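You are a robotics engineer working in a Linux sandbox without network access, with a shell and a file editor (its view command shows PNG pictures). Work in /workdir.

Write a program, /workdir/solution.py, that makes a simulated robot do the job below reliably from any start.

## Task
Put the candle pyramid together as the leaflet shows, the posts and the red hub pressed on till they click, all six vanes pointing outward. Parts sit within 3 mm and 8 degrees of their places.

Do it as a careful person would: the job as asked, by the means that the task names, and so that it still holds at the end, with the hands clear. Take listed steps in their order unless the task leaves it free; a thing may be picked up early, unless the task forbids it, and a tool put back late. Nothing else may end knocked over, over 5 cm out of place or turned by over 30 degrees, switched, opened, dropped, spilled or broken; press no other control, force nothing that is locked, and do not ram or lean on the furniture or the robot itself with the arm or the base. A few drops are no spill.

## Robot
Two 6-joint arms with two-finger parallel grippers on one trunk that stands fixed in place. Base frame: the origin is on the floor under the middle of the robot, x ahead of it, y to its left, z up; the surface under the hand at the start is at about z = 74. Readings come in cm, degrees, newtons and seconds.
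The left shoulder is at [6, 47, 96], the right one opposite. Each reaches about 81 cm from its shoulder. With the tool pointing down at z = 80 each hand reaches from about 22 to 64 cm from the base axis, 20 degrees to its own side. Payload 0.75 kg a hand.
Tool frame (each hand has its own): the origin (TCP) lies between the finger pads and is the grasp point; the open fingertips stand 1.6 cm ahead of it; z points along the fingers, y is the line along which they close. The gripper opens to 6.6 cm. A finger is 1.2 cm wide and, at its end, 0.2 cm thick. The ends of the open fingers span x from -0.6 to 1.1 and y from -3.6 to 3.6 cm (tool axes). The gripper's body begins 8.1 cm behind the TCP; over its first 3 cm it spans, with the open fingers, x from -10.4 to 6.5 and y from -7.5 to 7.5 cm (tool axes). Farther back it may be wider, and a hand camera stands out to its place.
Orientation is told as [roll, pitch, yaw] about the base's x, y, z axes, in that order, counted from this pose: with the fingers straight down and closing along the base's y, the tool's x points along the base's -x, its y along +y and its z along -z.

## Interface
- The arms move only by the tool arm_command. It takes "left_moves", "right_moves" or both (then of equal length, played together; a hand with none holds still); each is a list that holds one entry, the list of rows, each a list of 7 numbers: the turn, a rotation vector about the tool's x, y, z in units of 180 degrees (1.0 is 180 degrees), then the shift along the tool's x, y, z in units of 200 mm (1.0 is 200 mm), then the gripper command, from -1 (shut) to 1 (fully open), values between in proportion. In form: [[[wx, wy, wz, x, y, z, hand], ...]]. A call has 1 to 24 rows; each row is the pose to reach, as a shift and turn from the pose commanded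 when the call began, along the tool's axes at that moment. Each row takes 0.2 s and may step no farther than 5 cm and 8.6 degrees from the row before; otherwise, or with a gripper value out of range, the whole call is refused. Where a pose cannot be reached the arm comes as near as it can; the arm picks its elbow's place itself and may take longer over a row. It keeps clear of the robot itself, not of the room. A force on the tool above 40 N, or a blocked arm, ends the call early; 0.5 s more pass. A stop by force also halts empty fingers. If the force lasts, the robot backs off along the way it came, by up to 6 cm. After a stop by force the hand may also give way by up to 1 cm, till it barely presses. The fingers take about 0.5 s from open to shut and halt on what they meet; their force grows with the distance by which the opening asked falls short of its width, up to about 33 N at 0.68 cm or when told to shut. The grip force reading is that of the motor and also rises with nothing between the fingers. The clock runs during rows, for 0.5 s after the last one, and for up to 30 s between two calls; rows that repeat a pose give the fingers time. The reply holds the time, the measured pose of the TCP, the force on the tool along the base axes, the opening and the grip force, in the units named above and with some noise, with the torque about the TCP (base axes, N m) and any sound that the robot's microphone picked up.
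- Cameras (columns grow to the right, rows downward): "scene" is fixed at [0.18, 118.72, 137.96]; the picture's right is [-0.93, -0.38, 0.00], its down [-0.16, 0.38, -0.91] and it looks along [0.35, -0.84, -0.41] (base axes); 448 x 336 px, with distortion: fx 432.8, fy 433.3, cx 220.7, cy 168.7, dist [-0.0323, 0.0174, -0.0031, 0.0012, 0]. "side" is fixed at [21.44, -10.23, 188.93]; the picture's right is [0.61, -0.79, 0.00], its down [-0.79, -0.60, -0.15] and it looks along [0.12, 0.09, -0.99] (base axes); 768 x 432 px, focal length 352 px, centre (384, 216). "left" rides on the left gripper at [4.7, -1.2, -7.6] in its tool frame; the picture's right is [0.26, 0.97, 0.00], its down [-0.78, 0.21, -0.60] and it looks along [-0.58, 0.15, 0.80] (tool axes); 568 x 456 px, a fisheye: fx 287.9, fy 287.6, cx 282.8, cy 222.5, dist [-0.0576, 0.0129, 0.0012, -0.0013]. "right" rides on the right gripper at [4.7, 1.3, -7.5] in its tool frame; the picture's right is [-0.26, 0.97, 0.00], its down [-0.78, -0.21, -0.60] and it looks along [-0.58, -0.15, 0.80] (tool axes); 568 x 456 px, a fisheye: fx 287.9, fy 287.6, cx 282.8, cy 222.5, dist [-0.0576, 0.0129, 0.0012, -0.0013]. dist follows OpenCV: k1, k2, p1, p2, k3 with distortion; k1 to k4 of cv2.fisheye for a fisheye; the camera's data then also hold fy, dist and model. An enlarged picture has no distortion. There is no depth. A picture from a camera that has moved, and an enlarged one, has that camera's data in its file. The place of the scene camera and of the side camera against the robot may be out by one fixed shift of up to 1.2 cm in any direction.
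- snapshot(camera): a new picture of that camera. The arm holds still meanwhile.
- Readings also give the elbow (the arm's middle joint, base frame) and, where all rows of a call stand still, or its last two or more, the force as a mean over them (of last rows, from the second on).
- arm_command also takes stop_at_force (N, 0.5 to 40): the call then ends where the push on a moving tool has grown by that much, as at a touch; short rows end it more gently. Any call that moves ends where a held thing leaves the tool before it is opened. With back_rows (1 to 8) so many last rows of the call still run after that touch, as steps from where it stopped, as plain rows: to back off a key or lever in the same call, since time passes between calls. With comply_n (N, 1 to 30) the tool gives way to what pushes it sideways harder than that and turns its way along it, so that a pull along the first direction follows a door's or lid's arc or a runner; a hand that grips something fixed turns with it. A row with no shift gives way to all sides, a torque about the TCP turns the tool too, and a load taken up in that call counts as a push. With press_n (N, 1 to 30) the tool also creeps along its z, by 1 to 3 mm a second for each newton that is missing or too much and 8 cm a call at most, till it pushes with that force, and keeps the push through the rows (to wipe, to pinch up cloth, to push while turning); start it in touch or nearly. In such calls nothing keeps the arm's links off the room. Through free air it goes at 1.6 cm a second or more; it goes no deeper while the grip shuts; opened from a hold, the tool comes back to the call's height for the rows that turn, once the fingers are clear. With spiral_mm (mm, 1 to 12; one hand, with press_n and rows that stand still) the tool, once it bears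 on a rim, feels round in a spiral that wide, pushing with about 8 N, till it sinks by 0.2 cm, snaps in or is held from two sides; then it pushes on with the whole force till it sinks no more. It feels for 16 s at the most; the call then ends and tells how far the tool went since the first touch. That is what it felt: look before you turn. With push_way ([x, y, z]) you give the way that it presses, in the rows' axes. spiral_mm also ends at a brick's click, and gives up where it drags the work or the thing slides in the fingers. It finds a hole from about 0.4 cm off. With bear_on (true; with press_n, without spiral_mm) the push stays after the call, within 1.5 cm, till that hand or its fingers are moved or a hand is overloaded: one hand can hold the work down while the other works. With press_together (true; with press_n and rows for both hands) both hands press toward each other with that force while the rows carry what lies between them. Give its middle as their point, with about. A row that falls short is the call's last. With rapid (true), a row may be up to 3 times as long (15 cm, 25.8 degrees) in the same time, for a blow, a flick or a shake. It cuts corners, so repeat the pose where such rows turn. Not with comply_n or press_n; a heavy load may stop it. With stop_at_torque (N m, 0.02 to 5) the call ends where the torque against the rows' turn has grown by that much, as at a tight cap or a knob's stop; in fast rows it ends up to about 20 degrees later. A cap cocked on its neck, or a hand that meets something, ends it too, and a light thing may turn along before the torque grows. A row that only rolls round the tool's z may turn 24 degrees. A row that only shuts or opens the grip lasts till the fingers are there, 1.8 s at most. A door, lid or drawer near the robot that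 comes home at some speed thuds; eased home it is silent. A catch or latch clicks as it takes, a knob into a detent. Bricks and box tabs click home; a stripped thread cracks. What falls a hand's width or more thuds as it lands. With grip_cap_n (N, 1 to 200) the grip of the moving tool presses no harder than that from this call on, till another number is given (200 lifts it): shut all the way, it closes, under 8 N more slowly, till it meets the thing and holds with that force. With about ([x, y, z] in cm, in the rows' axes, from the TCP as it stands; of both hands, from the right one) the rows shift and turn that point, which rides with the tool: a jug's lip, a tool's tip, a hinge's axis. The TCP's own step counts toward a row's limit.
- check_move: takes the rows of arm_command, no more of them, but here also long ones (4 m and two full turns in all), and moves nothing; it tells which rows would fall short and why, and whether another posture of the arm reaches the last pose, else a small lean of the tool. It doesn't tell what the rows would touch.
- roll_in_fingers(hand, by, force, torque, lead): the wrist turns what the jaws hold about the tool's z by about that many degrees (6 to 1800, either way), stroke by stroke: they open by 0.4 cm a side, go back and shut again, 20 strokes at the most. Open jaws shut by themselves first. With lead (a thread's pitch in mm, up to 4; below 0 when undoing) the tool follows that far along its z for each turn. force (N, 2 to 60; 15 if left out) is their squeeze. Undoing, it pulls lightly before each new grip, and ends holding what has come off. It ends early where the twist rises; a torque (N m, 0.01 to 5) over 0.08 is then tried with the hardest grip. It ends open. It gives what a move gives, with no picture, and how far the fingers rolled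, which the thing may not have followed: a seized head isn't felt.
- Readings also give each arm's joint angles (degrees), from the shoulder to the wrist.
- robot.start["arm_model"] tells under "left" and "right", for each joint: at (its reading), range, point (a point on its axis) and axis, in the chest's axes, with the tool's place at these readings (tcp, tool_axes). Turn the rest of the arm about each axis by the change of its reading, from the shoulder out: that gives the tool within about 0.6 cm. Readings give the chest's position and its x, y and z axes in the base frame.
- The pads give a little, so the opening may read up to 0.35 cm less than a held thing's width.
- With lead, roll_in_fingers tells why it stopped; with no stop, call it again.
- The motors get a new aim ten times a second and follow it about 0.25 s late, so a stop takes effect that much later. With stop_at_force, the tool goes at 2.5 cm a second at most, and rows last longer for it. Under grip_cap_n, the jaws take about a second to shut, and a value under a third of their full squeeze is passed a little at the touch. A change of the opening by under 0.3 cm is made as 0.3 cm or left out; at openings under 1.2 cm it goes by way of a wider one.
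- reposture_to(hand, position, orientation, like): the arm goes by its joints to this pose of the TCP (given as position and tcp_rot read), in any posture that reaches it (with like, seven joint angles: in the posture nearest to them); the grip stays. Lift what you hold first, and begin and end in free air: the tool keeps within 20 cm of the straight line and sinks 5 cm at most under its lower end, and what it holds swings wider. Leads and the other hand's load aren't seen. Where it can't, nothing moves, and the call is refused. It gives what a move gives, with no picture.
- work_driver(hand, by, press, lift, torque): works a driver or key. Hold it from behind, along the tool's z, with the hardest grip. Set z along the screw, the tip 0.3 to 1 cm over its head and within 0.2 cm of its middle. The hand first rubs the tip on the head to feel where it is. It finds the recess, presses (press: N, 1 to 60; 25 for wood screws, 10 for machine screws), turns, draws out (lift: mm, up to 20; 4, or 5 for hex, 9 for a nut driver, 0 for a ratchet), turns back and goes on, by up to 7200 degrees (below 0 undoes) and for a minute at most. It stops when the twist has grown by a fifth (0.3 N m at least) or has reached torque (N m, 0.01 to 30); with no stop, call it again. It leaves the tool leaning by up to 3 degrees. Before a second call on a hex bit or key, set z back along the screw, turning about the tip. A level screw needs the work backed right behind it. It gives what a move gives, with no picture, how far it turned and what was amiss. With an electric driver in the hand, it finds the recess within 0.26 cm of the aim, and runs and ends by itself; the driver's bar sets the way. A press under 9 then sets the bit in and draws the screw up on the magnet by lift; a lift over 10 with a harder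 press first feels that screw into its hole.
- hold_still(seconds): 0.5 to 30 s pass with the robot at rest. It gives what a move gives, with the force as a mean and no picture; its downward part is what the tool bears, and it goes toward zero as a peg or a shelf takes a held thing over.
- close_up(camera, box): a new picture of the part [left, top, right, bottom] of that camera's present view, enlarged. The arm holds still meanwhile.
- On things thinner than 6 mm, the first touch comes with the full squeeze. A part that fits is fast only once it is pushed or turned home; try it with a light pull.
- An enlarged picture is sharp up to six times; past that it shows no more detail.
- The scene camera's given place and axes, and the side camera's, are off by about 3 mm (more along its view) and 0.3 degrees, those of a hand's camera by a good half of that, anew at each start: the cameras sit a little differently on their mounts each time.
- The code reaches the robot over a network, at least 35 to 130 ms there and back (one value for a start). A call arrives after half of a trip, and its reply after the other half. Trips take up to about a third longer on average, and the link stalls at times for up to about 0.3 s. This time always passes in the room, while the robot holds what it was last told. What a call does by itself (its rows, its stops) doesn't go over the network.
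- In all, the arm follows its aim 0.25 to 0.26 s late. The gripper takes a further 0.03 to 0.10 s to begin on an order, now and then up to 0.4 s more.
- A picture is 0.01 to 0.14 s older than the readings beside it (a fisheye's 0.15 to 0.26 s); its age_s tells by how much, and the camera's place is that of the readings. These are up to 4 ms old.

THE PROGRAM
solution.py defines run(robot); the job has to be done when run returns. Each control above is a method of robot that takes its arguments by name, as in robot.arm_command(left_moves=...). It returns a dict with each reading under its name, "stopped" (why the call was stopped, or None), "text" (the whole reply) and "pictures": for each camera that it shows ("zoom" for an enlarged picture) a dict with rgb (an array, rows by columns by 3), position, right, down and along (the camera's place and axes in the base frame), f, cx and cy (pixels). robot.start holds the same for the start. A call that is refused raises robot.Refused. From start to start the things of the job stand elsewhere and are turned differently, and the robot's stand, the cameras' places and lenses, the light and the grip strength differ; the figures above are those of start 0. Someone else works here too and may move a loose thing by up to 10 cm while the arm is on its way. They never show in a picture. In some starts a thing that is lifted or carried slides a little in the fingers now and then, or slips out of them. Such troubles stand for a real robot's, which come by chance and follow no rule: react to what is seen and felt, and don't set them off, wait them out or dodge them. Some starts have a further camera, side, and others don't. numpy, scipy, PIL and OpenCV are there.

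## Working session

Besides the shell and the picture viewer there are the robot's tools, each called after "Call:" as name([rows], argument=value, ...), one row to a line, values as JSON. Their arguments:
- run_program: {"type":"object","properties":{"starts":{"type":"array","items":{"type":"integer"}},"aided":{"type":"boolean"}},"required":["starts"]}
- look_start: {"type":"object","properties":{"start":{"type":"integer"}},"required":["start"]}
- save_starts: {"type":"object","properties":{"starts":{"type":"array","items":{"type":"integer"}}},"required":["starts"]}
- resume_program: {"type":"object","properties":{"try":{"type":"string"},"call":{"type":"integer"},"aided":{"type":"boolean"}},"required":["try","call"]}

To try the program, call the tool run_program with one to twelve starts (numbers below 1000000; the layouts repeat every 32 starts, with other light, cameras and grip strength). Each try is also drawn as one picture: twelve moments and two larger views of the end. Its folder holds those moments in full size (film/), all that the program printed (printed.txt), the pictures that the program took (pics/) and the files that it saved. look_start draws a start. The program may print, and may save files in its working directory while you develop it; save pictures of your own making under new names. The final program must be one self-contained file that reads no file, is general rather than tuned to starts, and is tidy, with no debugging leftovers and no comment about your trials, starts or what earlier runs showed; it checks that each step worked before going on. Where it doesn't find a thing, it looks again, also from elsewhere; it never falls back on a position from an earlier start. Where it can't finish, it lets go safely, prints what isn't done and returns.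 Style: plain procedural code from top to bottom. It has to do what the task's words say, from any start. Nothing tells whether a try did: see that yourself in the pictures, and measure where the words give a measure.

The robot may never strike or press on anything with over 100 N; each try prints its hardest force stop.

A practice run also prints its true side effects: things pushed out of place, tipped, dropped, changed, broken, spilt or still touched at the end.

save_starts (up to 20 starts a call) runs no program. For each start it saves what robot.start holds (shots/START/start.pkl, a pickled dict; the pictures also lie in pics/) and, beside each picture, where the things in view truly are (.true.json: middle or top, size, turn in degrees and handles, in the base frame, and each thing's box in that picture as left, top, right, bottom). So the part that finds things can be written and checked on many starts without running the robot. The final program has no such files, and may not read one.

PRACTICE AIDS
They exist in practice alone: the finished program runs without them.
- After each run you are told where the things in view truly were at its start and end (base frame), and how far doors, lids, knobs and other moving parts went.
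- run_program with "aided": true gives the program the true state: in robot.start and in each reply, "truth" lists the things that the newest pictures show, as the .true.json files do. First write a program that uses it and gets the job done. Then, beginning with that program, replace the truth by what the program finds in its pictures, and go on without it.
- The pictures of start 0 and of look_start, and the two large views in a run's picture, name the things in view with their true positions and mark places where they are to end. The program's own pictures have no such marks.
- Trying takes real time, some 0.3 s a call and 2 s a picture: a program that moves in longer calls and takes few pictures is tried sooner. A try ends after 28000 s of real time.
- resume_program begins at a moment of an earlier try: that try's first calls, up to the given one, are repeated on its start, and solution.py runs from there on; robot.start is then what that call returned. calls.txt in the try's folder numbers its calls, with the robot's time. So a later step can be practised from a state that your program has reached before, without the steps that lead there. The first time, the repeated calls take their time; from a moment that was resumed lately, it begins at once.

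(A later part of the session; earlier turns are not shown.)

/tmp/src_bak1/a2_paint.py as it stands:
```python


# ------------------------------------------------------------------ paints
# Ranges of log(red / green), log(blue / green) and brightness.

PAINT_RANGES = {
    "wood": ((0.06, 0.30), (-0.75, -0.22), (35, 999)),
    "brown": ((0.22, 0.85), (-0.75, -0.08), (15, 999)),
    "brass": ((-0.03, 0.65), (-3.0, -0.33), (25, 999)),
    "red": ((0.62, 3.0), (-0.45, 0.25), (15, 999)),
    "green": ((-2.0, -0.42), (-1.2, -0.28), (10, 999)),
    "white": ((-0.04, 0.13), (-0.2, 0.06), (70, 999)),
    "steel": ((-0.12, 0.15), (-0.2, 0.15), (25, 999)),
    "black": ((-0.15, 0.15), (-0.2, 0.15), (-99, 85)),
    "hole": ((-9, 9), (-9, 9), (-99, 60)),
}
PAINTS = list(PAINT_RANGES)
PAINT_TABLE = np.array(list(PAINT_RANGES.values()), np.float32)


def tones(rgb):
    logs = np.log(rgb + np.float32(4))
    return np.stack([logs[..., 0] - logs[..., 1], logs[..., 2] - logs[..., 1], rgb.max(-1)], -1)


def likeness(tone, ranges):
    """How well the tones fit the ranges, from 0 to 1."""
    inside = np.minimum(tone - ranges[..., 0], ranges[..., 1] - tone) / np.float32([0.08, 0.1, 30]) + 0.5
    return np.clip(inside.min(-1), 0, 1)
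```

```bash
cd /workdir && cat src/a_geom.py src/a2_paint.py src/b_shape.py src/d_parts.py
```

```text
"""Puts the candle pyramid together in the order of its leaflet.

Lengths are in cm, angles in degrees, poses are 4 x 4 matrices.
"""
from functools import lru_cache

import cv2
import numpy as np
from scipy.linalg import block_diag
from scipy.sparse.csgraph import dijkstra
from scipy.spatial import ConvexHull, cKDTree
from scipy.spatial.transform import Rotation


class Record:
    """A bundle of named values."""

    def __init__(self, **values):
        self.__dict__.update(values)


# ---------------------------------------------------------------- geometry

EX, EY, EZ = np.eye(3)
ORIGIN = np.zeros(3)
inv = np.linalg.inv
norm = np.linalg.norm


def unit(v):
    v = np.asarray(v, float)
    return v / np.maximum(norm(v, axis=-1, keepdims=True), 1e-12)


def turn(vector):
    """Rotation matrix of a rotation vector."""
    return cv2.Rodrigues(np.radians(np.asarray(vector, float)))[0]


def turn_of(R):
    return Rotation.from_matrix(R[:3, :3]).as_rotvec(degrees=True)


def frame(p=ORIGIN, R=np.eye(3)):
    T = np.eye(4)
    T[:3, :3], T[:3, 3] = R, p
    return T


def spin(vector):
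    return frame(R=turn(vector))


def apply(T, points):
    return np.asarray(points, float) @ T[:3, :3].T + T[:3, 3]


def shifted(T, shift):
    return frame(T[:3, 3] + shift, T[:3, :3])


def nudged(T, twist, pivot):
    """T turned by twist[:3] about the pivot and shifted by twist[3:]."""
    R = turn(twist[:3])
    return frame(R @ (T[:3, 3] - pivot) + pivot + twist[3:], R @ T[:3, :3])


def between(A, B, share):
    R = turn(share * turn_of(B[:3, :3] @ A[:3, :3].T)) @ A[:3, :3]
    return frame(A[:3, 3] + share * (B[:3, 3] - A[:3, 3]), R)


def angle(a, b):
    return np.degrees(np.arccos(np.clip(unit(a) @ unit(b), -1, 1)))


def align(a, b):
    """The smallest turn that takes direction a to direction b."""
    axis = np.cross(a, b)
    if norm(axis) < 1e-9:
        axis = np.cross(a, EX if abs(unit(a)[0]) < 0.9 else EY)
    return turn(unit(axis) * angle(a, b))


def polar(radius, bearing, z=0.0):
    return np.array([radius * np.cos(np.radians(bearing)), radius * np.sin(np.radians(bearing)), z])


def bearing_of(v):
    return np.degrees(np.arctan2(v[1], v[0]))


def wrap(a, period=360.0):
    return (a + period / 2) % period - period / 2


# -------------------------------------------------------------- kinematics

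DOWN = np.diag([-1.0, 1.0, -1.0])
WRIST_TO_TOOL = np.array([[0.0, 0.0, 1.0], [0.0, 1.0, 0.0], [-1.0, 0.0, 0.0]])
UPPER_ARM, ELBOW_OFFSET, FOREARM, HAND_LENGTH = 30.0, 5.955, 30.0, 20.0
JOINT_LOW = np.array([-175.0, -104.0, 2.0, -175.0, -105.0, -175.0])
JOINT_HIGH = np.array([175.0, 70.0, 178.0, 175.0, 126.0, 175.0])
JOINT_MARGIN = np.array([6, 0.7, 6, 6, 6, 6])


def tool_turn(tilt, heading, roll=0.0):
    """Tool axes with the fingers leaning from straight down toward the heading."""
    return turn(heading * EZ) @ turn(-tilt * EY) @ DOWN @ turn(roll * EZ)


def links(shoulder, q):
    """Elbow, wrist, tool pose and joint axes; q counts as on the right arm."""
    R1 = turn(q[0] * EZ)
    R2 = R1 @ turn(q[1] * EY)
    R3 = R2 @ turn((q[2] - 90) * EY)
    R4 = R3 @ turn(q[3] * EX)
    R5 = R4 @ turn(q[4] * EY)
    R6 = R5 @ turn(q[5] * EX) @ WRIST_TO_TOOL
    elbow = shoulder + R2 @ [ELBOW_OFFSET, 0.0, UPPER_ARM]
    wrist = elbow + FOREARM * R3[:, 0]
    axes = np.array([EZ, R1[:, 1], R1[:, 1], R3[:, 0], R4[:, 1], R5[:, 0]])
    return elbow, wrist, frame(wrist + HAND_LENGTH * R6[:, 2], R6), axes


def postures(shoulder, T):
    """The joint angles, elbow up, that reach the poses T with either bend of the wrist; else nan."""
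    w = T[..., :3, 3] - HAND_LENGTH * T[..., :3, 2] - shoulder
    upper, reach = np.hypot(UPPER_ARM, ELBOW_OFFSET), norm(w, axis=-1)
    reach = np.where((reach > 12) & (reach < upper + FOREARM - 0.01), reach, np.nan)
    swing, rise = np.arctan2(w[..., 1], w[..., 0]), np.arcsin(w[..., 2] / reach)
    lift = np.pi / 2 - rise - np.arctan2(ELBOW_OFFSET, UPPER_ARM)
    lift -= np.arccos((upper ** 2 + reach ** 2 - FOREARM ** 2) / (2 * upper * reach))
    dip = np.arccos((FOREARM ** 2 + reach ** 2 - upper ** 2) / (2 * FOREARM * reach)) - rise
    along = np.stack([np.cos(dip) * np.cos(swing), np.cos(dip) * np.sin(swing), -np.sin(dip)], -1)
    across = np.stack([-np.sin(swing), np.cos(swing), 0 * swing], -1)
    M = np.stack([along, across, np.cross(along, across)], -2) @ T[..., :3, :3] @ WRIST_TO_TOOL.T
    q = np.degrees(np.stack([swing, lift, dip + np.pi / 2 - lift, np.arctan2(M[..., 1, 0], -M[..., 2, 0]),
                             np.arccos(np.clip(M[..., 0, 0], -1, 1)), np.arctan2(M[..., 0, 1], M[..., 0, 2])], -1))
    both = np.stack([q, wrap(q * [1, 1, 1, 1, -1, 1] + [0, 0, 0, 180, 0, 180])], -2)
    return np.where(np.all((both > JOINT_LOW) & (both < JOINT_HIGH), -1, keepdims=True), both, np.nan)


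def easiest_postures(shoulder, T):
    """For each pose the posture that is farthest from stretch, limits and a straight wrist, and its strain."""
    q = postures(shoulder, T)
    rooms, bend = np.minimum(q - JOINT_LOW, JOINT_HIGH - q), abs(q[..., 4])
    room = rooms.min(-1)
    strain = (np.maximum(60 - q[..., 2], 0) / 22) ** 2 + (np.maximum(30 - bend, 0) / 13) ** 2
    strain += (np.maximum(20 - room, 0) / 10) ** 2 + np.maximum(6 - room, 0) + (q[..., 3] / 120) ** 2 + (q[..., 5] / 220) ** 2
    strain = np.where((q[..., 2] > 21) & (bend > 11) & (rooms > JOINT_MARGIN).all(-1), strain, np.inf)
    return np.where(strain[..., :1] <= strain[..., 1:], q[..., 0, :], q[..., 1, :]), strain.min(-1)


# ------------------------------------------------------------------ paints
# Ranges of hue, saturation and brightness.

PAINT_RANGES = {
    "wood": ((33, 60), (0.17, 0.62), (45, 999)),
    "rack": ((25, 35), (0.2, 0.58), (45, 999)),
    "brown": ((13, 28), (0.27, 0.85), (20, 999)),
    "red": ((-20, 13), (0.3, 9), (20, 999)),
    "green": ((85, 150), (0.28, 9), (15, 999)),
    "white": ((-99, 80), (-9, 0.19), (90, 999)),
    "mat": ((75, 150), (0.05, 0.22), (80, 220)),
    "brass": ((25, 64), (0.33, 9), (35, 999)),
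    "steel": ((-999, 999), (-9, 0.22), (25, 999)),
    "hole": ((-999, 999), (-9, 9), (-99, 60)),
}
PAINTS = list(PAINT_RANGES)
PAINT_TABLE = np.array(list(PAINT_RANGES.values()), np.float32)
# How much wider the ranges are in the shadow of a hand, or in the glow of the red hub.
SHADE = np.float32([(-18, 4), (-0.04, 0.2), (-15, 0)])
MAT_COLOUR = np.array([0.902, 1.0, 0.884])


def tones(rgb):
    """Hue, saturation and brightness; a touch of warmth gives white and grey a steady hue."""
    tone = cv2.cvtColor(rgb + np.float32([4, 2, 0]), cv2.COLOR_RGB2HSV)
    tone[..., 0] = wrap(tone[..., 0] - 90) + 90
    return tone


def likeness(tone, ranges):
    """How well the tones fit the ranges, from 0 to 1."""
    inside = np.minimum(tone - ranges[..., 0], ranges[..., 1] - tone) / np.float32([5, 0.08, 30]) + 0.5
    return np.clip(np.minimum(np.minimum(inside[..., 0], inside[..., 1]), inside[..., 2]), 0, 1)


# ------------------------------------------------------------------ shapes
# A shape holds sample points on its edges, on the flanks of its turned pieces (whose outline
# depends on the eye), and convex pieces that hide what lies behind them.

SPACING = 0.22
SIDES = 12


def piece(corners):
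    """The planes of a convex piece, filled up to a fixed number."""
    planes = np.unique(ConvexHull(corners).equations.round(4), axis=0)
    return np.vstack([planes, np.tile(planes[0], (SIDES + 4 - len(planes), 1))])


def edge_rows(points, tangents, first, second, paint, sharp):
    """Rows of point, tangent, the normals of both faces, paint and whether it shows as a crease."""
    columns = [np.broadcast_to(a, points.shape) for a in (points, tangents, first, second)]
    return np.hstack(columns + [np.tile([PAINTS.index(paint), sharp], (len(points), 1))])


def circle(radius, z, first, second, paint, sharp, spacing=SPACING):
    """A circular edge; the normals are given by their radial and axial parts."""
    count = int(np.clip(6.3 * round(radius, 1) / spacing, 16, 150))
    a = (np.arange(count) + 0.5) * 2 * np.pi / count
    out = np.stack([np.cos(a), np.sin(a), 0 * a], 1)
    normals = [out * n[0] + EZ * n[1] for n in (first, second)]
    return edge_rows(out * radius + EZ * z, np.cross(EZ, out), *normals, paint, sharp)


def shape(edges=(), flanks=(), pieces=(), corners=()):
    return Record(edges=np.vstack([np.zeros((0, 14)), *edges]), flanks=np.vstack([np.zeros((0, 9)), *flanks]),
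                  pieces=np.array(pieces).reshape(-1, SIDES + 4, 4), corners=list(corners))


def turned(profile, paint, creases=()):
    """A body turned about z; the profile lists (radius, z) from the bottom up."""
    profile = np.array(profile, float)
    steps = np.diff(profile, axis=0)
    normals = unit(np.stack([steps[:, 1], -steps[:, 0]], 1))
    edges, flanks, corners = [], [], []
    for k, (radius, z) in enumerate(profile):
        if 0 < k < len(steps) and radius > 0.03 and np.linalg.det(steps[k - 1:k + 1]) > 0:
            edges.append(circle(radius, z, normals[k - 1], normals[k], paint, k in creases))
    for (r0, z0), (r1, z1) in zip(profile, profile[1:]):
        if z1 - z0 > 0.01:
            count = max(1, round(np.hypot(r1 - r0, z1 - z0) / SPACING))
            for s in (np.arange(count) + 0.5) / count:
                flanks.append([0, 0, z0 + s * (z1 - z0), 0, 0, 1, r0 + s * (r1 - r0), (r1 - r0) / (z1 - z0),
                               PAINTS.index(paint)])
            corners.append(np.array([polar(max(r, 0.02), a, z) for r, z in ((r0, z0), (r1, z1))
                                     for a in np.arange(SIDES) * 360 / SIDES]))
    return shape(edges, flanks, [piece(c) for c in corners], corners)


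def line(a, b, first, second, paint, sharp, inset=0.0):
    count = max(1, round(norm(b - a) / SPACING * 1.5))
    s = inset + (np.arange(count) + 0.5) / count * (norm(b - a) - 2 * inset)
    return edge_rows(a + s[:, None] * unit(b - a), unit(b - a), first, second, paint, sharp)


def block(corners, paint, inset=0.0):
    """The convex body of the corners."""
    corners = np.array(corners, float)
    hull, edges = ConvexHull(corners), []
    for k, (face, neighbours) in enumerate(zip(hull.simplices, hull.neighbors)):
        for other in neighbours[neighbours > k]:
            if angle(hull.equations[k, :3], hull.equations[other, :3]) > 3:
                a, b = corners[np.intersect1d(face, hull.simplices[other])]
                edges.append(line(a, b, hull.equations[k, :3], hull.equations[other, :3], paint, False, inset))
    return shape(edges, [], [piece(corners * 0.97 + corners.mean(0) * 0.03)], [corners])


def slab(rim, z0, z1, paint, inset=0.0):
    return block([(x, y, z) for z in (z0, z1) for x, y in rim], paint, inset)


def oblong(dx, dy):
    return [(dx / 2, -dy / 2), (dx / 2, dy / 2), (-dx / 2, dy / 2), (-dx / 2, -dy / 2)]


def round_hole(radius, z):
    return shape([circle(radius, z + 0.01, (0, 1), (1, 0), "hole", 2, 0.1)])


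def square_hole(width, z):
    rim = np.array([[x, y, z + 0.01] for x, y in oblong(width, width)])
    return shape([line(rim[k - 1], rim[k], EZ, unit(np.cross(rim[k] - rim[k - 1], EZ)), "hole", 2, 0.06)
                  for k in range(4)])


def placed(S, T):
    R = T[:3, :3]
    edges, flanks = S.edges.copy(), S.flanks.copy()
    edges[:, :12] = (edges[:, :12].reshape(-1, 3) @ R.T).reshape(-1, 12)
    flanks[:, :6] = (flanks[:, :6].reshape(-1, 3) @ R.T).reshape(-1, 6)
    edges[:, :3] += T[:3, 3]
    flanks[:, :3] += T[:3, 3]
    return Record(edges=edges, flanks=flanks, pieces=S.pieces @ inv(T), corners=[apply(T, c) for c in S.corners])


def joined(*shapes):
    return shape([s.edges for s in shapes], [s.flanks for s in shapes], np.concatenate([s.pieces for s in shapes]),
                 [c for s in shapes for c in s.corners])


def around(S, radius, count, first=0.0):
    return joined(*[placed(S, spin((first + 360 * k / count) * EZ) @ frame(radius * EX)) for k in range(count)])


def hidden(points, eye, pieces):
    """Which points have a piece between them and the eye."""
    if not len(pieces) or not len(points):
        return np.zeros(len(points), bool)
    planes = pieces.astype(np.float32)
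    at_eye = planes[..., :3] @ eye.astype(np.float32) + planes[..., 3]
    rays = (points - eye).astype(np.float32)
    slope = (rays @ planes[..., :3].reshape(-1, 3).T).reshape(len(points), *at_eye.shape)
    slope[slope == 0] = 1e-9
    t = -at_eye / slope
    enter = np.where(slope < 0, t, 0).max(2)
    leave = np.where(slope > 0, t, 1).min(2)
    return (enter < np.minimum(leave, 1 - 0.03 / norm(rays, axis=1, keepdims=True))).any(1)


def outline(S, eye):
    """The edges that may show from the eye: points, tangents, outward ways, paints, kinds.

    Kind 0 has the paint on its inner side alone, 1 is a crease, 2 the rim of a hole."""
    P, D, A, B = (S.edges[:, k:k + 3] for k in (0, 3, 6, 9))
    sight = unit(eye - P)
    a, b = (A * sight).sum(1), (B * sight).sum(1)
    rim = S.edges[:, 13] == 2
    border = (a * b < 0) & ~rim
    crease = (np.minimum(a, b) > 0.25) & (S.edges[:, 13] == 1)
    show = border | crease | (rim & (a > 0.15))
    rows = [np.hstack([P, D, np.where(rim[:, None], B, A + B), S.edges[:, 12:13],
                       (crease + 2 * rim)[:, None]])[show]]
    C, Z, radius, slope = S.flanks[:, :3], S.flanks[:, 3:6], S.flanks[:, 6:7], S.flanks[:, 7:8]
    height = ((eye - C) * Z).sum(1, keepdims=True)
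    across = eye - C - height * Z
    cos = (radius + slope * height) / np.maximum(norm(across, axis=1, keepdims=True), 1e-6)
    for sign in (1, -1):
        out = cos * unit(across) + sign * np.sqrt(np.maximum(1 - cos ** 2, 0)) * np.cross(Z, unit(across))
        rows.append(np.hstack([C + radius * out, unit(Z + slope * out), out - slope * Z, S.flanks[:, 8:],
                               0 * cos])[abs(cos[:, 0]) < 0.98])
    return np.vstack(rows)


# ------------------------------------------------------------------- the kit
# Each part's origin lies on the face with which it sits on the part below; z points up.

TABLE_HEIGHT, BASE_TOP = 74.0, 2.4
POST_HEIGHT, DISC_TOP, SHAFT_RING, HUB_TOP = 13.45, 1.6, 17.2, 1.4
PITCH = spin(31.5 * EX)


def pin(length):
    return [(0, -length), (0.15, -length), (0.3, 0.25 - length), (0.3, 0)]


def base_shape():
    cup = joined(turned([(1.65, 0), (1.65, 0.21), (1.065, 0.21), (1.065, 1.5), (0.7, 1.5)], "brass", (3,)),
                 round_hole(0.7, 1.5))
    disc = turned([(0, -1.82), (10.86, -1.82), (10.98, -1.7), (10.98, -0.12), (10.86, 0), (0, 0)], "brown")
    return joined(disc, around(round_hole(0.358, 0), 7.2, 3), around(cup, 8.8, 3, 60),
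                  turned([(1.2, 0), (1.2, 0.4), (0, 0.4)], "brass"), round_hole(0.342, 0.4))


def turntable_shape():
    ring, top = SHAFT_RING, 18.3
    return joined(turned(pin(1.4) + [(1.38, 0), (1.38, 0.4)], "brass"),
                  turned([(1.38, 0.4), (4.9, 0.4), (5, 0.5), (5, 1.5), (4.9, DISC_TOP), (0, DISC_TOP)], "white"),
                  around(round_hole(0.33, DISC_TOP), 3.3, 3),
                  turned([(0.79, DISC_TOP), (0.79, 4.55), (0.245, 4.55)], "wood", (1,)),
                  turned([(0.245, 4.55), (0.245, ring - 0.2)], "steel"),
                  turned([(0.245, ring - 0.2), (0.38, ring - 0.2), (0.38, ring), (0.245, ring)], "brass"),
                  turned([(0.245, ring), (0.245, top - 0.25), (0.13, top), (0, top)], "steel"))


def tree_shape():
    return joined(turned(pin(1.0) + [(0.75, 0), (0.75, 0.8)], "wood"),
                  turned([(0.75, 0.8), (1.34, 0.8), (1.34, 1.1), (0.93, 2.45), (1.14, 2.45), (1.14, 2.7), (0.7, 4.0),
                          (0.85, 4.0), (0.85, 4.2), (0.1, 5.8), (0, 5.8)], "green"))


def post_shape():
    half = pin(1.34) + [(0.9, 0), (0.9, 1.85), (0.59, 2.5), (0.78, 3.63)]
    bands = [circle(0.92, z + 0.115 * side, (1, 0), (0, side), "red", 2) for z in (0.965, POST_HEIGHT - 0.965) for side in (-1, 1)]
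    return joined(turned(half + [(r, POST_HEIGHT - z) for r, z in half[::-1]], "wood", (4, 11)), shape(bands))


def crown_shape():
    rim = [(0, -1.33), (7.87, -1.11), (8.38, -0.6), (8.38, 0.6), (7.87, 1.11), (0, 1.33)]
    limb = joined(slab(rim, 0, 1.0, "brown"), placed(round_hole(0.34, 1.0), frame(7.2 * EX)))
    return joined(around(limb, 0, 3), turned([(1.25, 1.0), (1.25, 2.6), (0, 2.6)], "brown", (1,)), round_hole(0.52, 2.6))


def hub_shape():
    return joined(turned([(0, 0), (4.18, 0), (4.3, 0.12), (4.3, 1.28), (4.18, HUB_TOP), (0, HUB_TOP)], "red", (3,)),
                  around(square_hole(0.71, HUB_TOP), 3.2, 6),
                  turned([(1.09, HUB_TOP), (1.09, 2.98), (0.35, 3.55), (0.65, 3.95), (0.08, 4.52), (0, 4.52)], "brass"))


def vane_shape():
    half = [(1.2, 0.69), (7.64, 2.12), (8.16, 1.9), (8.38, 1.39)]
    blade = slab([(x, -y) for x, y in half] + half[::-1], -0.1, 0.1, "wood")
    stem = placed(turned([(0.32, 0.57), (0.32, 1.83), (0, 1.83)], "wood"), spin(90 * EY))
    return joined(slab(oblong(0.66, 0.66), -1.2, 0, "wood", 0.05), slab(oblong(1.13, 1.13), 0, 1.96, "wood", 0.12),
                  placed(joined(blade, stem), frame(1.18 * EZ) @ PITCH))


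def candle_shape():
    return turned([(0, 0), (0.58, 0), (0.675, 0.1), (0.675, 6.6), (0.15, 7.3), (0, 7.3)], "red")


def leaflet_shape():
    """The leaning board with its stand; the origin is the middle of its lower edge."""
    stand = block([(x, y, z) for y in (-12, 12) for x, z in ((2, 0), (LEAF[0], LEAF[1] - 2), (28, 0))], "white")
    board = block([(x + dx, y, z) for y in (-21, 21) for x, z in ((0, 0.3), LEAF) for dx in (0, 0.3)], "white")
    return shape([board.edges], [], np.concatenate([board.pieces, stand.pieces]), board.corners + stand.corners)


LEAF = (14.6, 26.0)
SHAPES = {"base": base_shape(), "turntable": turntable_shape(), "tree": tree_shape(), "post": post_shape(),
          "crown": crown_shape(), "hub": hub_shape(), "vane": vane_shape(), "candle": candle_shape(),
          "leaflet": leaflet_shape(), "wide rack": slab(oblong(16.4, 3), 0, 1.7, "rack"),
          "long rack": slab(oblong(18.9, 2.2), 0, 1.8, "rack")}
MIDDLES = {"base": ORIGIN, "turntable": 3 * EZ, "tree": 2.4 * EZ, "post": 6.7 * EZ, "crown": EZ, "hub": EZ,
           "vane": np.array([3.0, 0, 1.1]), "candle": 3.6 * EZ, "leaflet": 2 * EX + 3 * EZ, "wide rack": EZ, "long rack": EZ}


def ring(radius, z, count, first=0.0):
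    return [spin((first + 360 * k / count) * EZ) @ frame([radius, 0, z]) for k in range(count)]


# In the leaflet's order: what each part sits on, its seats there, and how deep it goes in.
STEPS = {
    "turntable": Record(parent="base", seats=ring(0, 0.4, 1), depth=1.4),
    "tree": Record(parent="turntable", seats=ring(3.3, DISC_TOP, 3), depth=1.0),
    "post": Record(parent="base", seats=ring(7.2, 0, 3), depth=1.33),
    "crown": Record(parent="base", seats=ring(0, POST_HEIGHT, 1), depth=1.35),
    "hub": Record(parent="turntable", seats=ring(0, SHAFT_RING, 1), depth=1.1),
    "vane": Record(parent="hub", seats=ring(3.2, HUB_TOP, 6), depth=1.2),
    "candle": Record(parent="base", seats=ring(8.8, 0.21, 3, 60), depth=1.29),
}


def first_of(world, kind):
    return next((part for part in world.parts if part.kind == kind), None)


def is_loose(part):
    return part.kind != "base" and not part.parent and not part.holder


def is_seated(part):
    return part is not None and (part.kind == "base" or part.parent is not None)


def riders(world, carrier):
    """All parts that sit on the carrier, directly or not."""
    return [rider for part in world.parts if part.parent is carrier for rider in [part] + riders(world, part)]


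def free_seats(world, kind):
    taken = [part.seat[:3, 3] for part in world.parts if part.kind == kind and part.parent]
    return [seat for seat in STEPS[kind].seats if all(norm(seat[:3, 3] - spot) > 1 for spot in taken)]
```

```bash
cd /workdir && cat src/e_move.py src/f_calib.py src/g_room.py
```

```text
# ------------------------------------------------------------- moving an arm

FULL_OPENING = 6.6
SAG = np.array([0.0, 0.14, 0.16, 0.3, 0.3, 0.0])
BAND = np.array([0.33, 0.7, 0.55, 0.22, 0.2, 0.33])
CREEP = np.array([0.1, 0.05, 0.18, 0.35, 0.3, 0.2])
COMPLIANCE = np.array([1.33, 0.216, 0.252, 5.5, 1.54, 5.5])
PLAY = np.array([0.0, 0.0, 0.0, 3.0, 4.0, 3.0])
SCATTER = np.array([0.06, 0.1, 0.15, 0.12, 0.14, 0.14])


def new_arm(robot, side):
    arm = Record(robot=robot, side=side, shoulder=np.array(robot.start["arm_model"][side]["point"][1])
                 + robot.start["chest position"], lens=robot.start["pictures"][side], offsets=np.zeros(6),
                 signs=np.array([-1, 1, 1, -1, 1, -1]) if side == "left" else np.ones(6),
                 habits=[], aim=None, reply=None, clicks=0, span=FULL_OPENING, load=None, gains=np.ones(3, np.float32))
    take_reading(arm, robot.start)
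    arm.given_mount = inv(arm.read) @ camera_pose(arm.lens)
    arm.mount = arm.given_mount
    arm.rest = easiest_postures(arm.shoulder, frame([28, 1.05 * arm.shoulder[1], 107], DOWN))[0]
    return arm


def camera_pose(picture):
    u, _, v = np.linalg.svd(np.stack([picture["right"], picture["down"], picture["along"]], 1))
    return frame(picture["position"], u @ v)


def corrected(arm, T, q, offsets):
    """Where the tool truly is when it reads T at the joint angles q."""
    return links(arm.shoulder, q + offsets)[2] @ inv(links(arm.shoulder, q)[2]) @ T


def take_reading(arm, reply):
    side = arm.side
    R = Rotation.from_euler("xyz", reply[side + "_tcp_rot"], degrees=True).as_matrix() @ DOWN
    arm.read = frame(reply[side + "_position"], R)
    arm.joints = np.delete(reply[side + "_joint angles"], 2) * arm.signs
    arm.pose = corrected(arm, arm.read, arm.joints, arm.offsets)
    arm.q = nearest_posture(arm, arm.pose, arm.joints + arm.offsets)
    if arm.q is None or abs(arm.q - arm.joints - arm.offsets).max() > 1:
        arm.q = arm.joints + arm.offsets
    arm.opening, arm.force = reply[side + "_opening"], np.array(reply[side + "_force"])
    if reply is not arm.reply:
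        listen(arm, reply)
    arm.reply = reply


def listen(arm, reply):
    """Counts the parts that are heard to click in, less those that are heard to come out."""
    heard = " ".join(line for line in reply.get("text", "").splitlines() if line.startswith("heard"))
    arm.clicks += heard.count("snap") - heard.count("pop")


def nearest_posture(arm, T, like):
    reaching = [q for q in postures(arm.shoulder, T) if np.isfinite(q[0])]
    return min(reaching, key=lambda q: abs(q - like).max(), default=None)


def torques(arm, q, point, force):
    """The joint torques (N m) of a force at a point of the hand."""
    return np.degrees(force @ jacobian(arm, q, point)[:3]) / 100


def sag(arm, q):
    """How far the arm's weight turns each joint past its command."""
    elbow, wrist, T, _ = links(arm.shoulder, q)
    weight = torques(arm, q, apply(T, [-1, 0, -12]), -9 * EZ)
    weight[:3] += torques(arm, q, (elbow + wrist) / 2, -7 * EZ)[:3]
    weight[:2] += torques(arm, q, (arm.shoulder + elbow) / 2, -8 * EZ)[:2]
    return SAG * weight


def settled(q, target, band):
    """Where joints with friction come to rest."""
    q = np.clip(q, target - band, target + band)
    return q + CREEP * (target - q)


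def frictions(arm, q, count=30):
    """Likely values of each joint's further sag and dead band near a posture, from the latest moves."""
    draws = np.random.default_rng(0).normal(size=(2, 1500, 1))
    extra, band = 0.35 * draws[0] * np.ones(6), BAND * np.exp(0.25 * draws[1])
    doubt = np.zeros_like(extra)
    for age, (before, target, after) in enumerate(arm.habits[:-15:-1]):
        spread_ = SCATTER ** 2 * (1 + 0.35 * age) + (0.012 * norm(after - q)) ** 2
        doubt += 2.5 * np.log1p((settled(before, target + extra, band) - after) ** 2 / spread_ / 4)
    shares = np.cumsum(np.exp(doubt.min(0) - doubt), 0)
    picks = np.stack([np.searchsorted(s, (np.arange(count) + 0.5) / count * s[-1]) for s in shares.T], 1)
    return np.take_along_axis(extra, picks, 0), np.take_along_axis(band, picks, 0)


def note_habit(arm, before):
    arm.habits.append((before, arm.aim + arm.offsets + sag(arm, arm.q), arm.q))


def grip_value(span):
    return float(np.clip(2 * span / FULL_OPENING - 1, -1, 1))


def command(arm, control, **arguments):
    """Calls a control that moves the arm, and takes its readings. Returns why it stopped or was refused, or None."""
    try:
        take_reading(arm, control(**arguments))
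    except arm.robot.Refused as refusal:
        return f"refused: {refusal}"
    return arm.reply["stopped"]


def anchor(arm, q=None):
    """Gives the arm a command in absolute terms, so that the commanded pose is known. Returns why it stopped, or None."""
    q = arm.q if q is None else q
    aim = q - arm.offsets - sag(arm, q)
    T = links(arm.shoulder, aim)[2]
    angles = Rotation.from_matrix(T[:3, :3] @ DOWN).as_euler("xyz", degrees=True)
    stop = command(arm, arm.robot.reposture_to, hand=arm.side, position=T[:3, 3].tolist(), orientation=angles.tolist(),
                   like=np.insert(aim * arm.signs, 2, 0.0).tolist())
    arm.aim = arm.q - arm.offsets - sag(arm, arm.q) if stop else aim
    return stop


def send(arm, aims, span=None):
    """Plays commanded joint angles, one row each. Returns why it stopped, or None."""
    arm.span = arm.span if span is None else span
    while aims:
        back, rows = inv(links(arm.shoulder, arm.aim)[2]), []
        for aim in aims[:24]:
            step = back @ links(arm.shoulder, aim)[2]
            row = np.r_[turn_of(step) / 180, step[:3, 3] / 20]
            if rows and norm(row[:3] - rows[-1][:3]) * 180 > 8.5:
                break
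            rows.append([*row.tolist(), grip_value(arm.span)])
        stop = command(arm, arm.robot.arm_command, **{arm.side + "_moves": [rows]})
        arm.aim, aims = None if stop else aims[len(rows) - 1], aims[len(rows):]
        if stop:
            return stop
    return None


def spread(arm, aims, pace):
    """The commands with rows put in between, so that no row goes farther than the pace."""
    rows, last = [], arm.aim
    for aim in aims:
        shares = np.linspace(0, 1, int(abs(aim - last).max() / 3) + 2)
        poses = [links(arm.shoulder, last + share * (aim - last))[2] for share in shares]
        lengths = np.cumsum([0] + [max(norm(B[:3, 3] - A[:3, 3]) / pace, norm(turn_of(inv(A) @ B)) / 7.6,
                                       abs(aim - last).max() * shares[1] / 10, 1e-9)
                                   for A, B in zip(poses, poses[1:])])
        marks = np.linspace(0, lengths[-1], int(lengths[-1]) + 2)[1:]
        rows += [last + share * (aim - last) for share in np.interp(marks, lengths, shares)]
        last = aim
    return rows


def follow(arm, path, pace=3.5, rest=2, span=None, free=True):
    """Moves through true joint angles, allowing for sag and friction."""
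    if arm.aim is None:
        anchor(arm)
    extra, band = (values.mean(0) for values in frictions(arm, path[-1]))
    drag, aims = band * (1 - CREEP), []
    pull = np.clip((arm.aim + arm.offsets + sag(arm, arm.q) + extra - arm.q) / drag, -1, 1)
    before = arm.q
    for last, q in zip([arm.q, *path], path):
        before = np.where((q - last) * pull < 0, last, before)
        pull = np.where(abs(q - last) > 0.04, np.sign(q - last), pull)
        aims.append(q - arm.offsets - sag(arm, q) - extra + pull * drag)
    rows = spread(arm, aims, pace)
    stop = send(arm, rows + rows[-1:] * rest, span)
    short = inv(arm.pose) @ links(arm.shoulder, path[-1])[2]
    if stop or norm(short[:3, 3]) > 3 or norm(turn_of(short)) > 9 or abs(arm.q - path[-1]).max() > 30:
        arm.aim = None
        return stop or "fell short"
    if free and rest:
        note_habit(arm, before)
    return None


def jacobian(arm, q, point):
    """The shift of a point of the hand and the hand's turn for a degree of each joint."""
    elbow, wrist, _, axes = links(arm.shoulder, q)
    levers = point - np.array([arm.shoulder, arm.shoulder, elbow, wrist, wrist, wrist])
    return np.vstack([np.radians(np.cross(axes, levers)).T, axes.T])


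def steer(arm, point, shift, free=True, weights=(1, 1, 0.4)):
    """Shifts a point of the hand by a few millimetres, with the command that friction likeliest turns into that."""
    if arm.aim is None:
        anchor(arm)
    extra, band = frictions(arm, arm.q)
    commanded, before = links(arm.shoulder, arm.aim)[2], arm.q
    rates, effect = inv(jacobian(arm, arm.aim, commanded[:3, 3]))[:, :3], jacobian(arm, before, point)[:3]
    target, step = arm.aim + arm.offsets + sag(arm, before) + extra, np.array(shift, float)
    for width in (0.6, 0.25, 0.1, 0.04):
        steps = step + np.vstack([ORIGIN, np.random.default_rng(1).normal(0, width, (250, 3))])
        miss = (settled(before, target + (steps @ rates.T)[:, None], band) - before) @ effect.T - shift
        step = steps[np.argmin(((miss * weights) ** 2).sum(2).mean(1) + 0.004 * (steps ** 2).sum(1))]
    aim = nearest_posture(arm, shifted(commanded, step), arm.aim)
    stop = "out of reach" if aim is None else send(arm, [aim] * 3)
    if free and not stop:
        note_habit(arm, before)
    return stop


def push_down(arm, start, point, force, aside=ORIGIN):
    """Pushes down at a point of the hand that rested at the posture start, with a command shifted aside."""
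    if arm.aim is None:
        anchor(arm)
    extra, band = (values.mean(0) for values in frictions(arm, start))
    load = torques(arm, start, point, -force * EZ)
    given = np.clip((arm.q - start) * np.sign(load), 0, PLAY)
    aim = start - arm.offsets - sag(arm, start) - extra + COMPLIANCE * load + (band + given) * np.tanh(load / 0.3)
    aim[:3] += np.linalg.solve(jacobian(arm, start, point)[:3, :3], aside)
    return send(arm, spread(arm, [aim], 0.5) + [aim] * 2)


def straight_path(arm, start, T, step=1.5):
    """Joint angles along the straight way from the posture start to T, or None."""
    A = links(arm.shoulder, start)[2]
    count = int(max(norm(T[:3, 3] - A[:3, 3]) / step, norm(turn_of(inv(A) @ T)) / (3 * step))) + 1
    path = [start]
    for k in range(count):
        q = nearest_posture(arm, between(A, T, (k + 1) / count), path[-1])
        if q is None or abs(q - path[-1]).max() > 40:
            return None
        path.append(q)
    return path[1:]


def set_fingers(arm, span, rows):
    if arm.aim is None:
        anchor(arm)
    return send(arm, [arm.aim] * rows, span)


# --------------------------------------------------------------- taking pictures

def fisheye_pixels(lens, local):
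    off = np.hypot(local[:, 0], local[:, 1])
    theta = np.arctan2(off, local[:, 2])
    bent = theta * (1 + sum(k * theta ** (2 * n + 2) for n, k in enumerate(lens["dist"])))
    return local[:, :2] * (bent / np.maximum(off, 1e-9))[:, None] * [lens["f"], lens["fy"]] + [lens["cx"], lens["cy"]]


def look(arm, points=None, margin=18):
    """An enlarged picture from the hand's camera that takes in the points."""
    size = np.array(arm.lens["rgb"].shape[1::-1])
    middle, half = np.array([size[0] / 2, 160]), 150
    if points is not None:
        pixels = fisheye_pixels(arm.lens, apply(inv(arm.pose @ arm.mount), np.atleast_2d(points)))
        low, high = (np.clip(p, [70, 0], size - [70, 60]) for p in (pixels.min(0) - margin, pixels.max(0) + margin))
        middle, half = (low + high) / 2, np.clip((high - low).max() / 2, 40, 165)
    middle = np.clip(middle, half, size - half)
    box = np.r_[middle - half, middle + half].round().astype(int)
    reply = arm.robot.close_up(camera=arm.side, box=box.tolist())
    listen(arm, reply)
    picture = reply["pictures"]["zoom"]
    view = view_of(picture, arm.gains)
    view.arm, view.joints, view.opening = arm, arm.joints, arm.opening
    view.read = camera_pose(picture) @ inv(arm.given_mount)
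    locate(view)
    return view


def locate(view):
    view.tool = corrected(view.arm, view.read, view.joints, view.arm.offsets)
    view.pose = view.tool @ view.arm.mount


# ---------------------------------------------------------------- calibration

def calibrate(world, sightings, base):
    """Finds the joints' offsets, the cameras' seats and the table's height. Returns the base's pose."""
    arms = list(world.arms.values())

    def unpack(x):
        mounts = [nudged(a.given_mount, x[12 * k + 6:12 * k + 12], a.given_mount[:3, 3]) for k, a in enumerate(arms)]
        return [x[0:6], x[12:18]], mounts, frame(x[24:27], turn(x[27] * EZ))

    def misses(x):
        offsets, mounts, pose = unpack(x)
        rows = []
        for s in sightings:
            k = arms.index(s.arm)
            T = links(s.arm.shoulder, s.joints + offsets[k])[2] @ s.tail @ mounts[k] @ s.base
            rows.append(s.weight @ np.r_[turn_of(pose @ inv(T)), pose[:3, 3] - T[:3, 3]])
        return np.array(rows)

    spread_of = np.r_[np.tile([1.5, 0.4, 0.5, 3, 3, 4, 0.2, 0.2, 0.2, 0.15, 0.15, 0.15], 2), 50, 50, 0.3, 100]
    usual = np.r_[np.zeros(24), base[:2, 3], TABLE_HEIGHT + BASE_TOP, bearing_of(base[:3, 0])]
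    x = np.r_[world.tuning, base[:3, 3], usual[27]]
    for _ in range(3):
        miss = misses(x)
        J = np.stack([(misses(x + 0.01 * e) - miss) / 0.01 for e in np.eye(28)], -1)
        trust = 1 / (1 + (miss ** 2).sum(1) / max(30, 4 * np.median((miss ** 2).sum(1))))
        H = np.einsum("s,sik,sil->kl", trust, J, J) + np.diag(spread_of ** -2.0)
        x = x - np.linalg.solve(H, np.einsum("s,sik,si->k", trust, J, miss) + (x - usual) / spread_of ** 2)
    world.tuning = x[:24]
    offsets, mounts, base = unpack(x)
    world.table = base[2, 3] - BASE_TOP
    for arm, offset, mount in zip(arms, offsets, mounts):
        arm.offsets, arm.mount = offset, mount
        take_reading(arm, arm.reply)
    return base


def sighting(view, found):
    """What the calibration needs of a fit of the base."""
    scatter = inv(found.info / 4 + 1e-6 * np.eye(6)) + np.diag([0.06, 0.06, 0.06, 0.02, 0.02, 0.02]) ** 2
    tail = inv(links(view.arm.shoulder, view.joints)[2]) @ view.read
    return Record(arm=view.arm, joints=view.joints, tail=tail, base=inv(view.pose) @ found.pose,
                  weight=np.linalg.cholesky(inv(scatter)).T)


# --------------------------------------------------------- keeping clear of things

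FAR = 2.5


def box_corners(xs, ys, zs):
    return np.array([(x, y, z) for x in xs for y in ys for z in zs], float)


def cloud_of(bodies, spacing):
    """Points on the faces of convex bodies."""
    points = []
    for corners in bodies:
        for a, b, c in corners[ConvexHull(corners).simplices]:
            count = int(1.5 * max(norm(b - a), norm(c - b), norm(a - c)) / spacing) + 1
            u, v = np.mgrid[:count + 1, :count + 1].reshape(2, -1) / count
            points.append((a + u[:, None] * (b - a) + v[:, None] * (c - a))[u + v < 1.001])
    points = np.vstack(points)
    return points[np.unique((points / spacing).round(), axis=0, return_index=True)[1]].astype(np.float32)


def solid(bodies, spacing):
    corners = np.vstack(bodies)
    return Record(planes=np.array([piece(c) for c in bodies], np.float32), corners=corners, low=corners.min(0),
                  high=corners.max(0), bodies=bodies, cloud=cloud_of(bodies, spacing))


def finger_corners(span):
    cuts = ((1.6, -0.5, 0.85, 0, 0.2), (-4.3, -2.7, 2.8, 0.3, 3.1), (-7, -2.7, 2.8, 0.3, 3.1))
    finger = np.vstack([box_corners((x0, x1), (span / 2 + y0, span / 2 + y1), [z]) for z, x0, x1, y0, y1 in cuts])
    return [finger, finger * [1, -1, 1]]


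@lru_cache(None)
def hand_solid(span):
    """The fingers as they are, and the rest of the hand with some room around it."""
    camera_box = np.vstack([box_corners([x], (-3, 3), zs) for x, zs in ((-11.2, (-9.1, -13.2)), (-6, (-10.8, -14.2)),
                                                                        (-3, (-10.8, -13.5)))])
    return solid(finger_corners(span) + [box_corners((-2.7, 2.7), (-7.9, 7.9), (-6.7, -10.6)),
                                         box_corners((2, 6.9), (-3.1, 3.1), (-6.6, -10.3)), camera_box,
                                         box_corners((-4.3, 3.6), (-3.4, 3.4), (-8.5, -24))], 1.0)


SOLIDS = {kind: solid(S.corners, {"base": 0.6, "leaflet": 1.3}.get(kind, 0.35 if kind in STEPS else 0.5))
          for kind, S in SHAPES.items()}
STAND = cloud_of([box_corners((14, 18), (-58, 58), (74, 84))], 1.2)


def gap(body, T, cloud):
    """The distance from a solid at the pose T to the nearest point of the cloud, up to FAR."""
    local = (cloud - T[:3, 3].astype(np.float32)) @ T[:3, :3].astype(np.float32)
    local = local[((local > body.low - FAR) & (local < body.high + FAR)).all(1)]
    if not len(local):
        return FAR
    planes = body.planes.transpose(1, 0, 2)
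    return min(FAR, (planes[..., :3] @ local.T + planes[..., 3:]).max(0).min())


def pose_of(part):
    if part.holder:
        return part.holder.pose @ part.grip
    return pose_of(part.parent) @ part.seat if part.parent else part.pose


def arm_cloud(arm, q, span):
    elbow, wrist, T, _ = links(arm.shoulder, q)
    middles = np.vstack([np.linspace(arm.shoulder, elbow, 9), np.linspace(elbow, wrist, 9)])
    return np.vstack([apply(T, hand_solid(round(span, 1)).cloud)] + [middles + 4 * way for way in (*np.eye(3), *-np.eye(3))])


def room_of(world, without=(), more=()):
    """What a hand has to keep clear of."""
    clouds = [apply(pose_of(part), SOLIDS[part.kind].cloud) for part in world.parts if part not in without]
    return Record(cloud=np.vstack([STAND, world.fixtures, *clouds, *more]).astype(np.float32), table=world.table)


def room_for(world, arm):
    other = other_arm(world, arm)
    return room_of(world, [arm.load], [arm_cloud(other, other.q, other.opening)])


def other_arm(world, arm):
    return world.arms["left" if arm.side == "right" else "right"]


def free_arms(world, spot):
    return sorted((arm for arm in world.arms.values() if not arm.load), key=lambda arm: norm(arm.shoulder - spot))


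def body_gap(room, body, T):
    return min(gap(body, T, room.cloud), (body.corners @ T[2, :3]).min() + T[2, 3] - room.table)


def arm_gap(room, arm, q, span, load=None):
    """How far the forearm, the hand and what it holds stay from everything else."""
    elbow, wrist, T, _ = links(arm.shoulder, q)
    least = body_gap(room, hand_solid(round(span, 1)), T)
    if load and least > 0:
        least = min(least, body_gap(room, SOLIDS[load.kind], T @ load.grip))
    if least > 0:
        way, off = unit(elbow - wrist).astype(np.float32), room.cloud - wrist.astype(np.float32)
        along = off @ way
        near = np.einsum("ij,ij->i", off, off) - along ** 2 + (along - np.clip(along, 0, FOREARM)) ** 2
        least = min(least, np.sqrt(max(near.min(), 0)) - 4.5)
    return least


def travel(arm, q0, q1):
    """About how far any point of the hand goes between two postures."""
    return norm((q1 - q0) * [1.0, 1.0, 0.8, 0.35, 0.38, 0.25])


def route(world, arm, goal, span, margin):
    """Postures that lead clear of everything to the goal, or None."""
    rooms = [room_for(world, arm)] + [Record(cloud=STAND, table=world.table + world.unknown)] * int(world.unknown > 0)
    ends = [arm.q, goal]
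    end_gaps = np.array([[arm_gap(room, arm, q, span, arm.load) for q in ends] for room in rooms])

    def free(q):
        wanted = (end_gaps - 0.15 + [margin ** 2 / 20 * travel(arm, q, end) for end in ends]).min(1)
        return all(arm_gap(room, arm, q, span, arm.load) >= min(least, margin) for room, least in zip(rooms, wanted))

    def passable(q0, q1):
        shares = np.linspace(0, 1, int(travel(arm, q0, q1) / 1.5) + 3)[1:-1]
        return all(free(q0 + share * (q1 - q0)) for share in world.chance.permutation(shares))

    nodes, lengths = list(ends), {}
    for batch in range(4):
        for end in ends:
            T = links(arm.shoulder, end)[2]
            for up, back in ((4, 0), (9, 0), (16, 3), (24, 6), (0, 5), (3, 10), (10, 12)):
                shift = up * EZ - back * T[:3, 2] + world.chance.normal(0, 2 * batch, 3)
                q = nearest_posture(arm, shifted(T, shift) @ spin(world.chance.normal(0, 8 * batch, 3)), end)
                if q is not None and free(q):
                    nodes.append(q)
        while True:
            table = [[lengths.get((min(i, k), max(i, k)), travel(arm, a, b) + 6) for k, b in enumerate(nodes)]
                     for i, a in enumerate(nodes)]
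            total, before = dijkstra(table, indices=0, return_predecessors=True)
            if not np.isfinite(total[1]):
                break
            chain = [1]
            while chain[0]:
                chain.insert(0, before[chain[0]])
            legs = [leg for leg in map(tuple, np.sort([chain[:-1], chain[1:]], 0).T) if leg not in lengths]
            for i, k in legs:
                lengths[i, k] = table[i][k] if passable(nodes[i], nodes[k]) else np.inf
                if np.isinf(lengths[i, k]):
                    break
            else:
                return [nodes[k] for k in chain[1:]]
    return None
```

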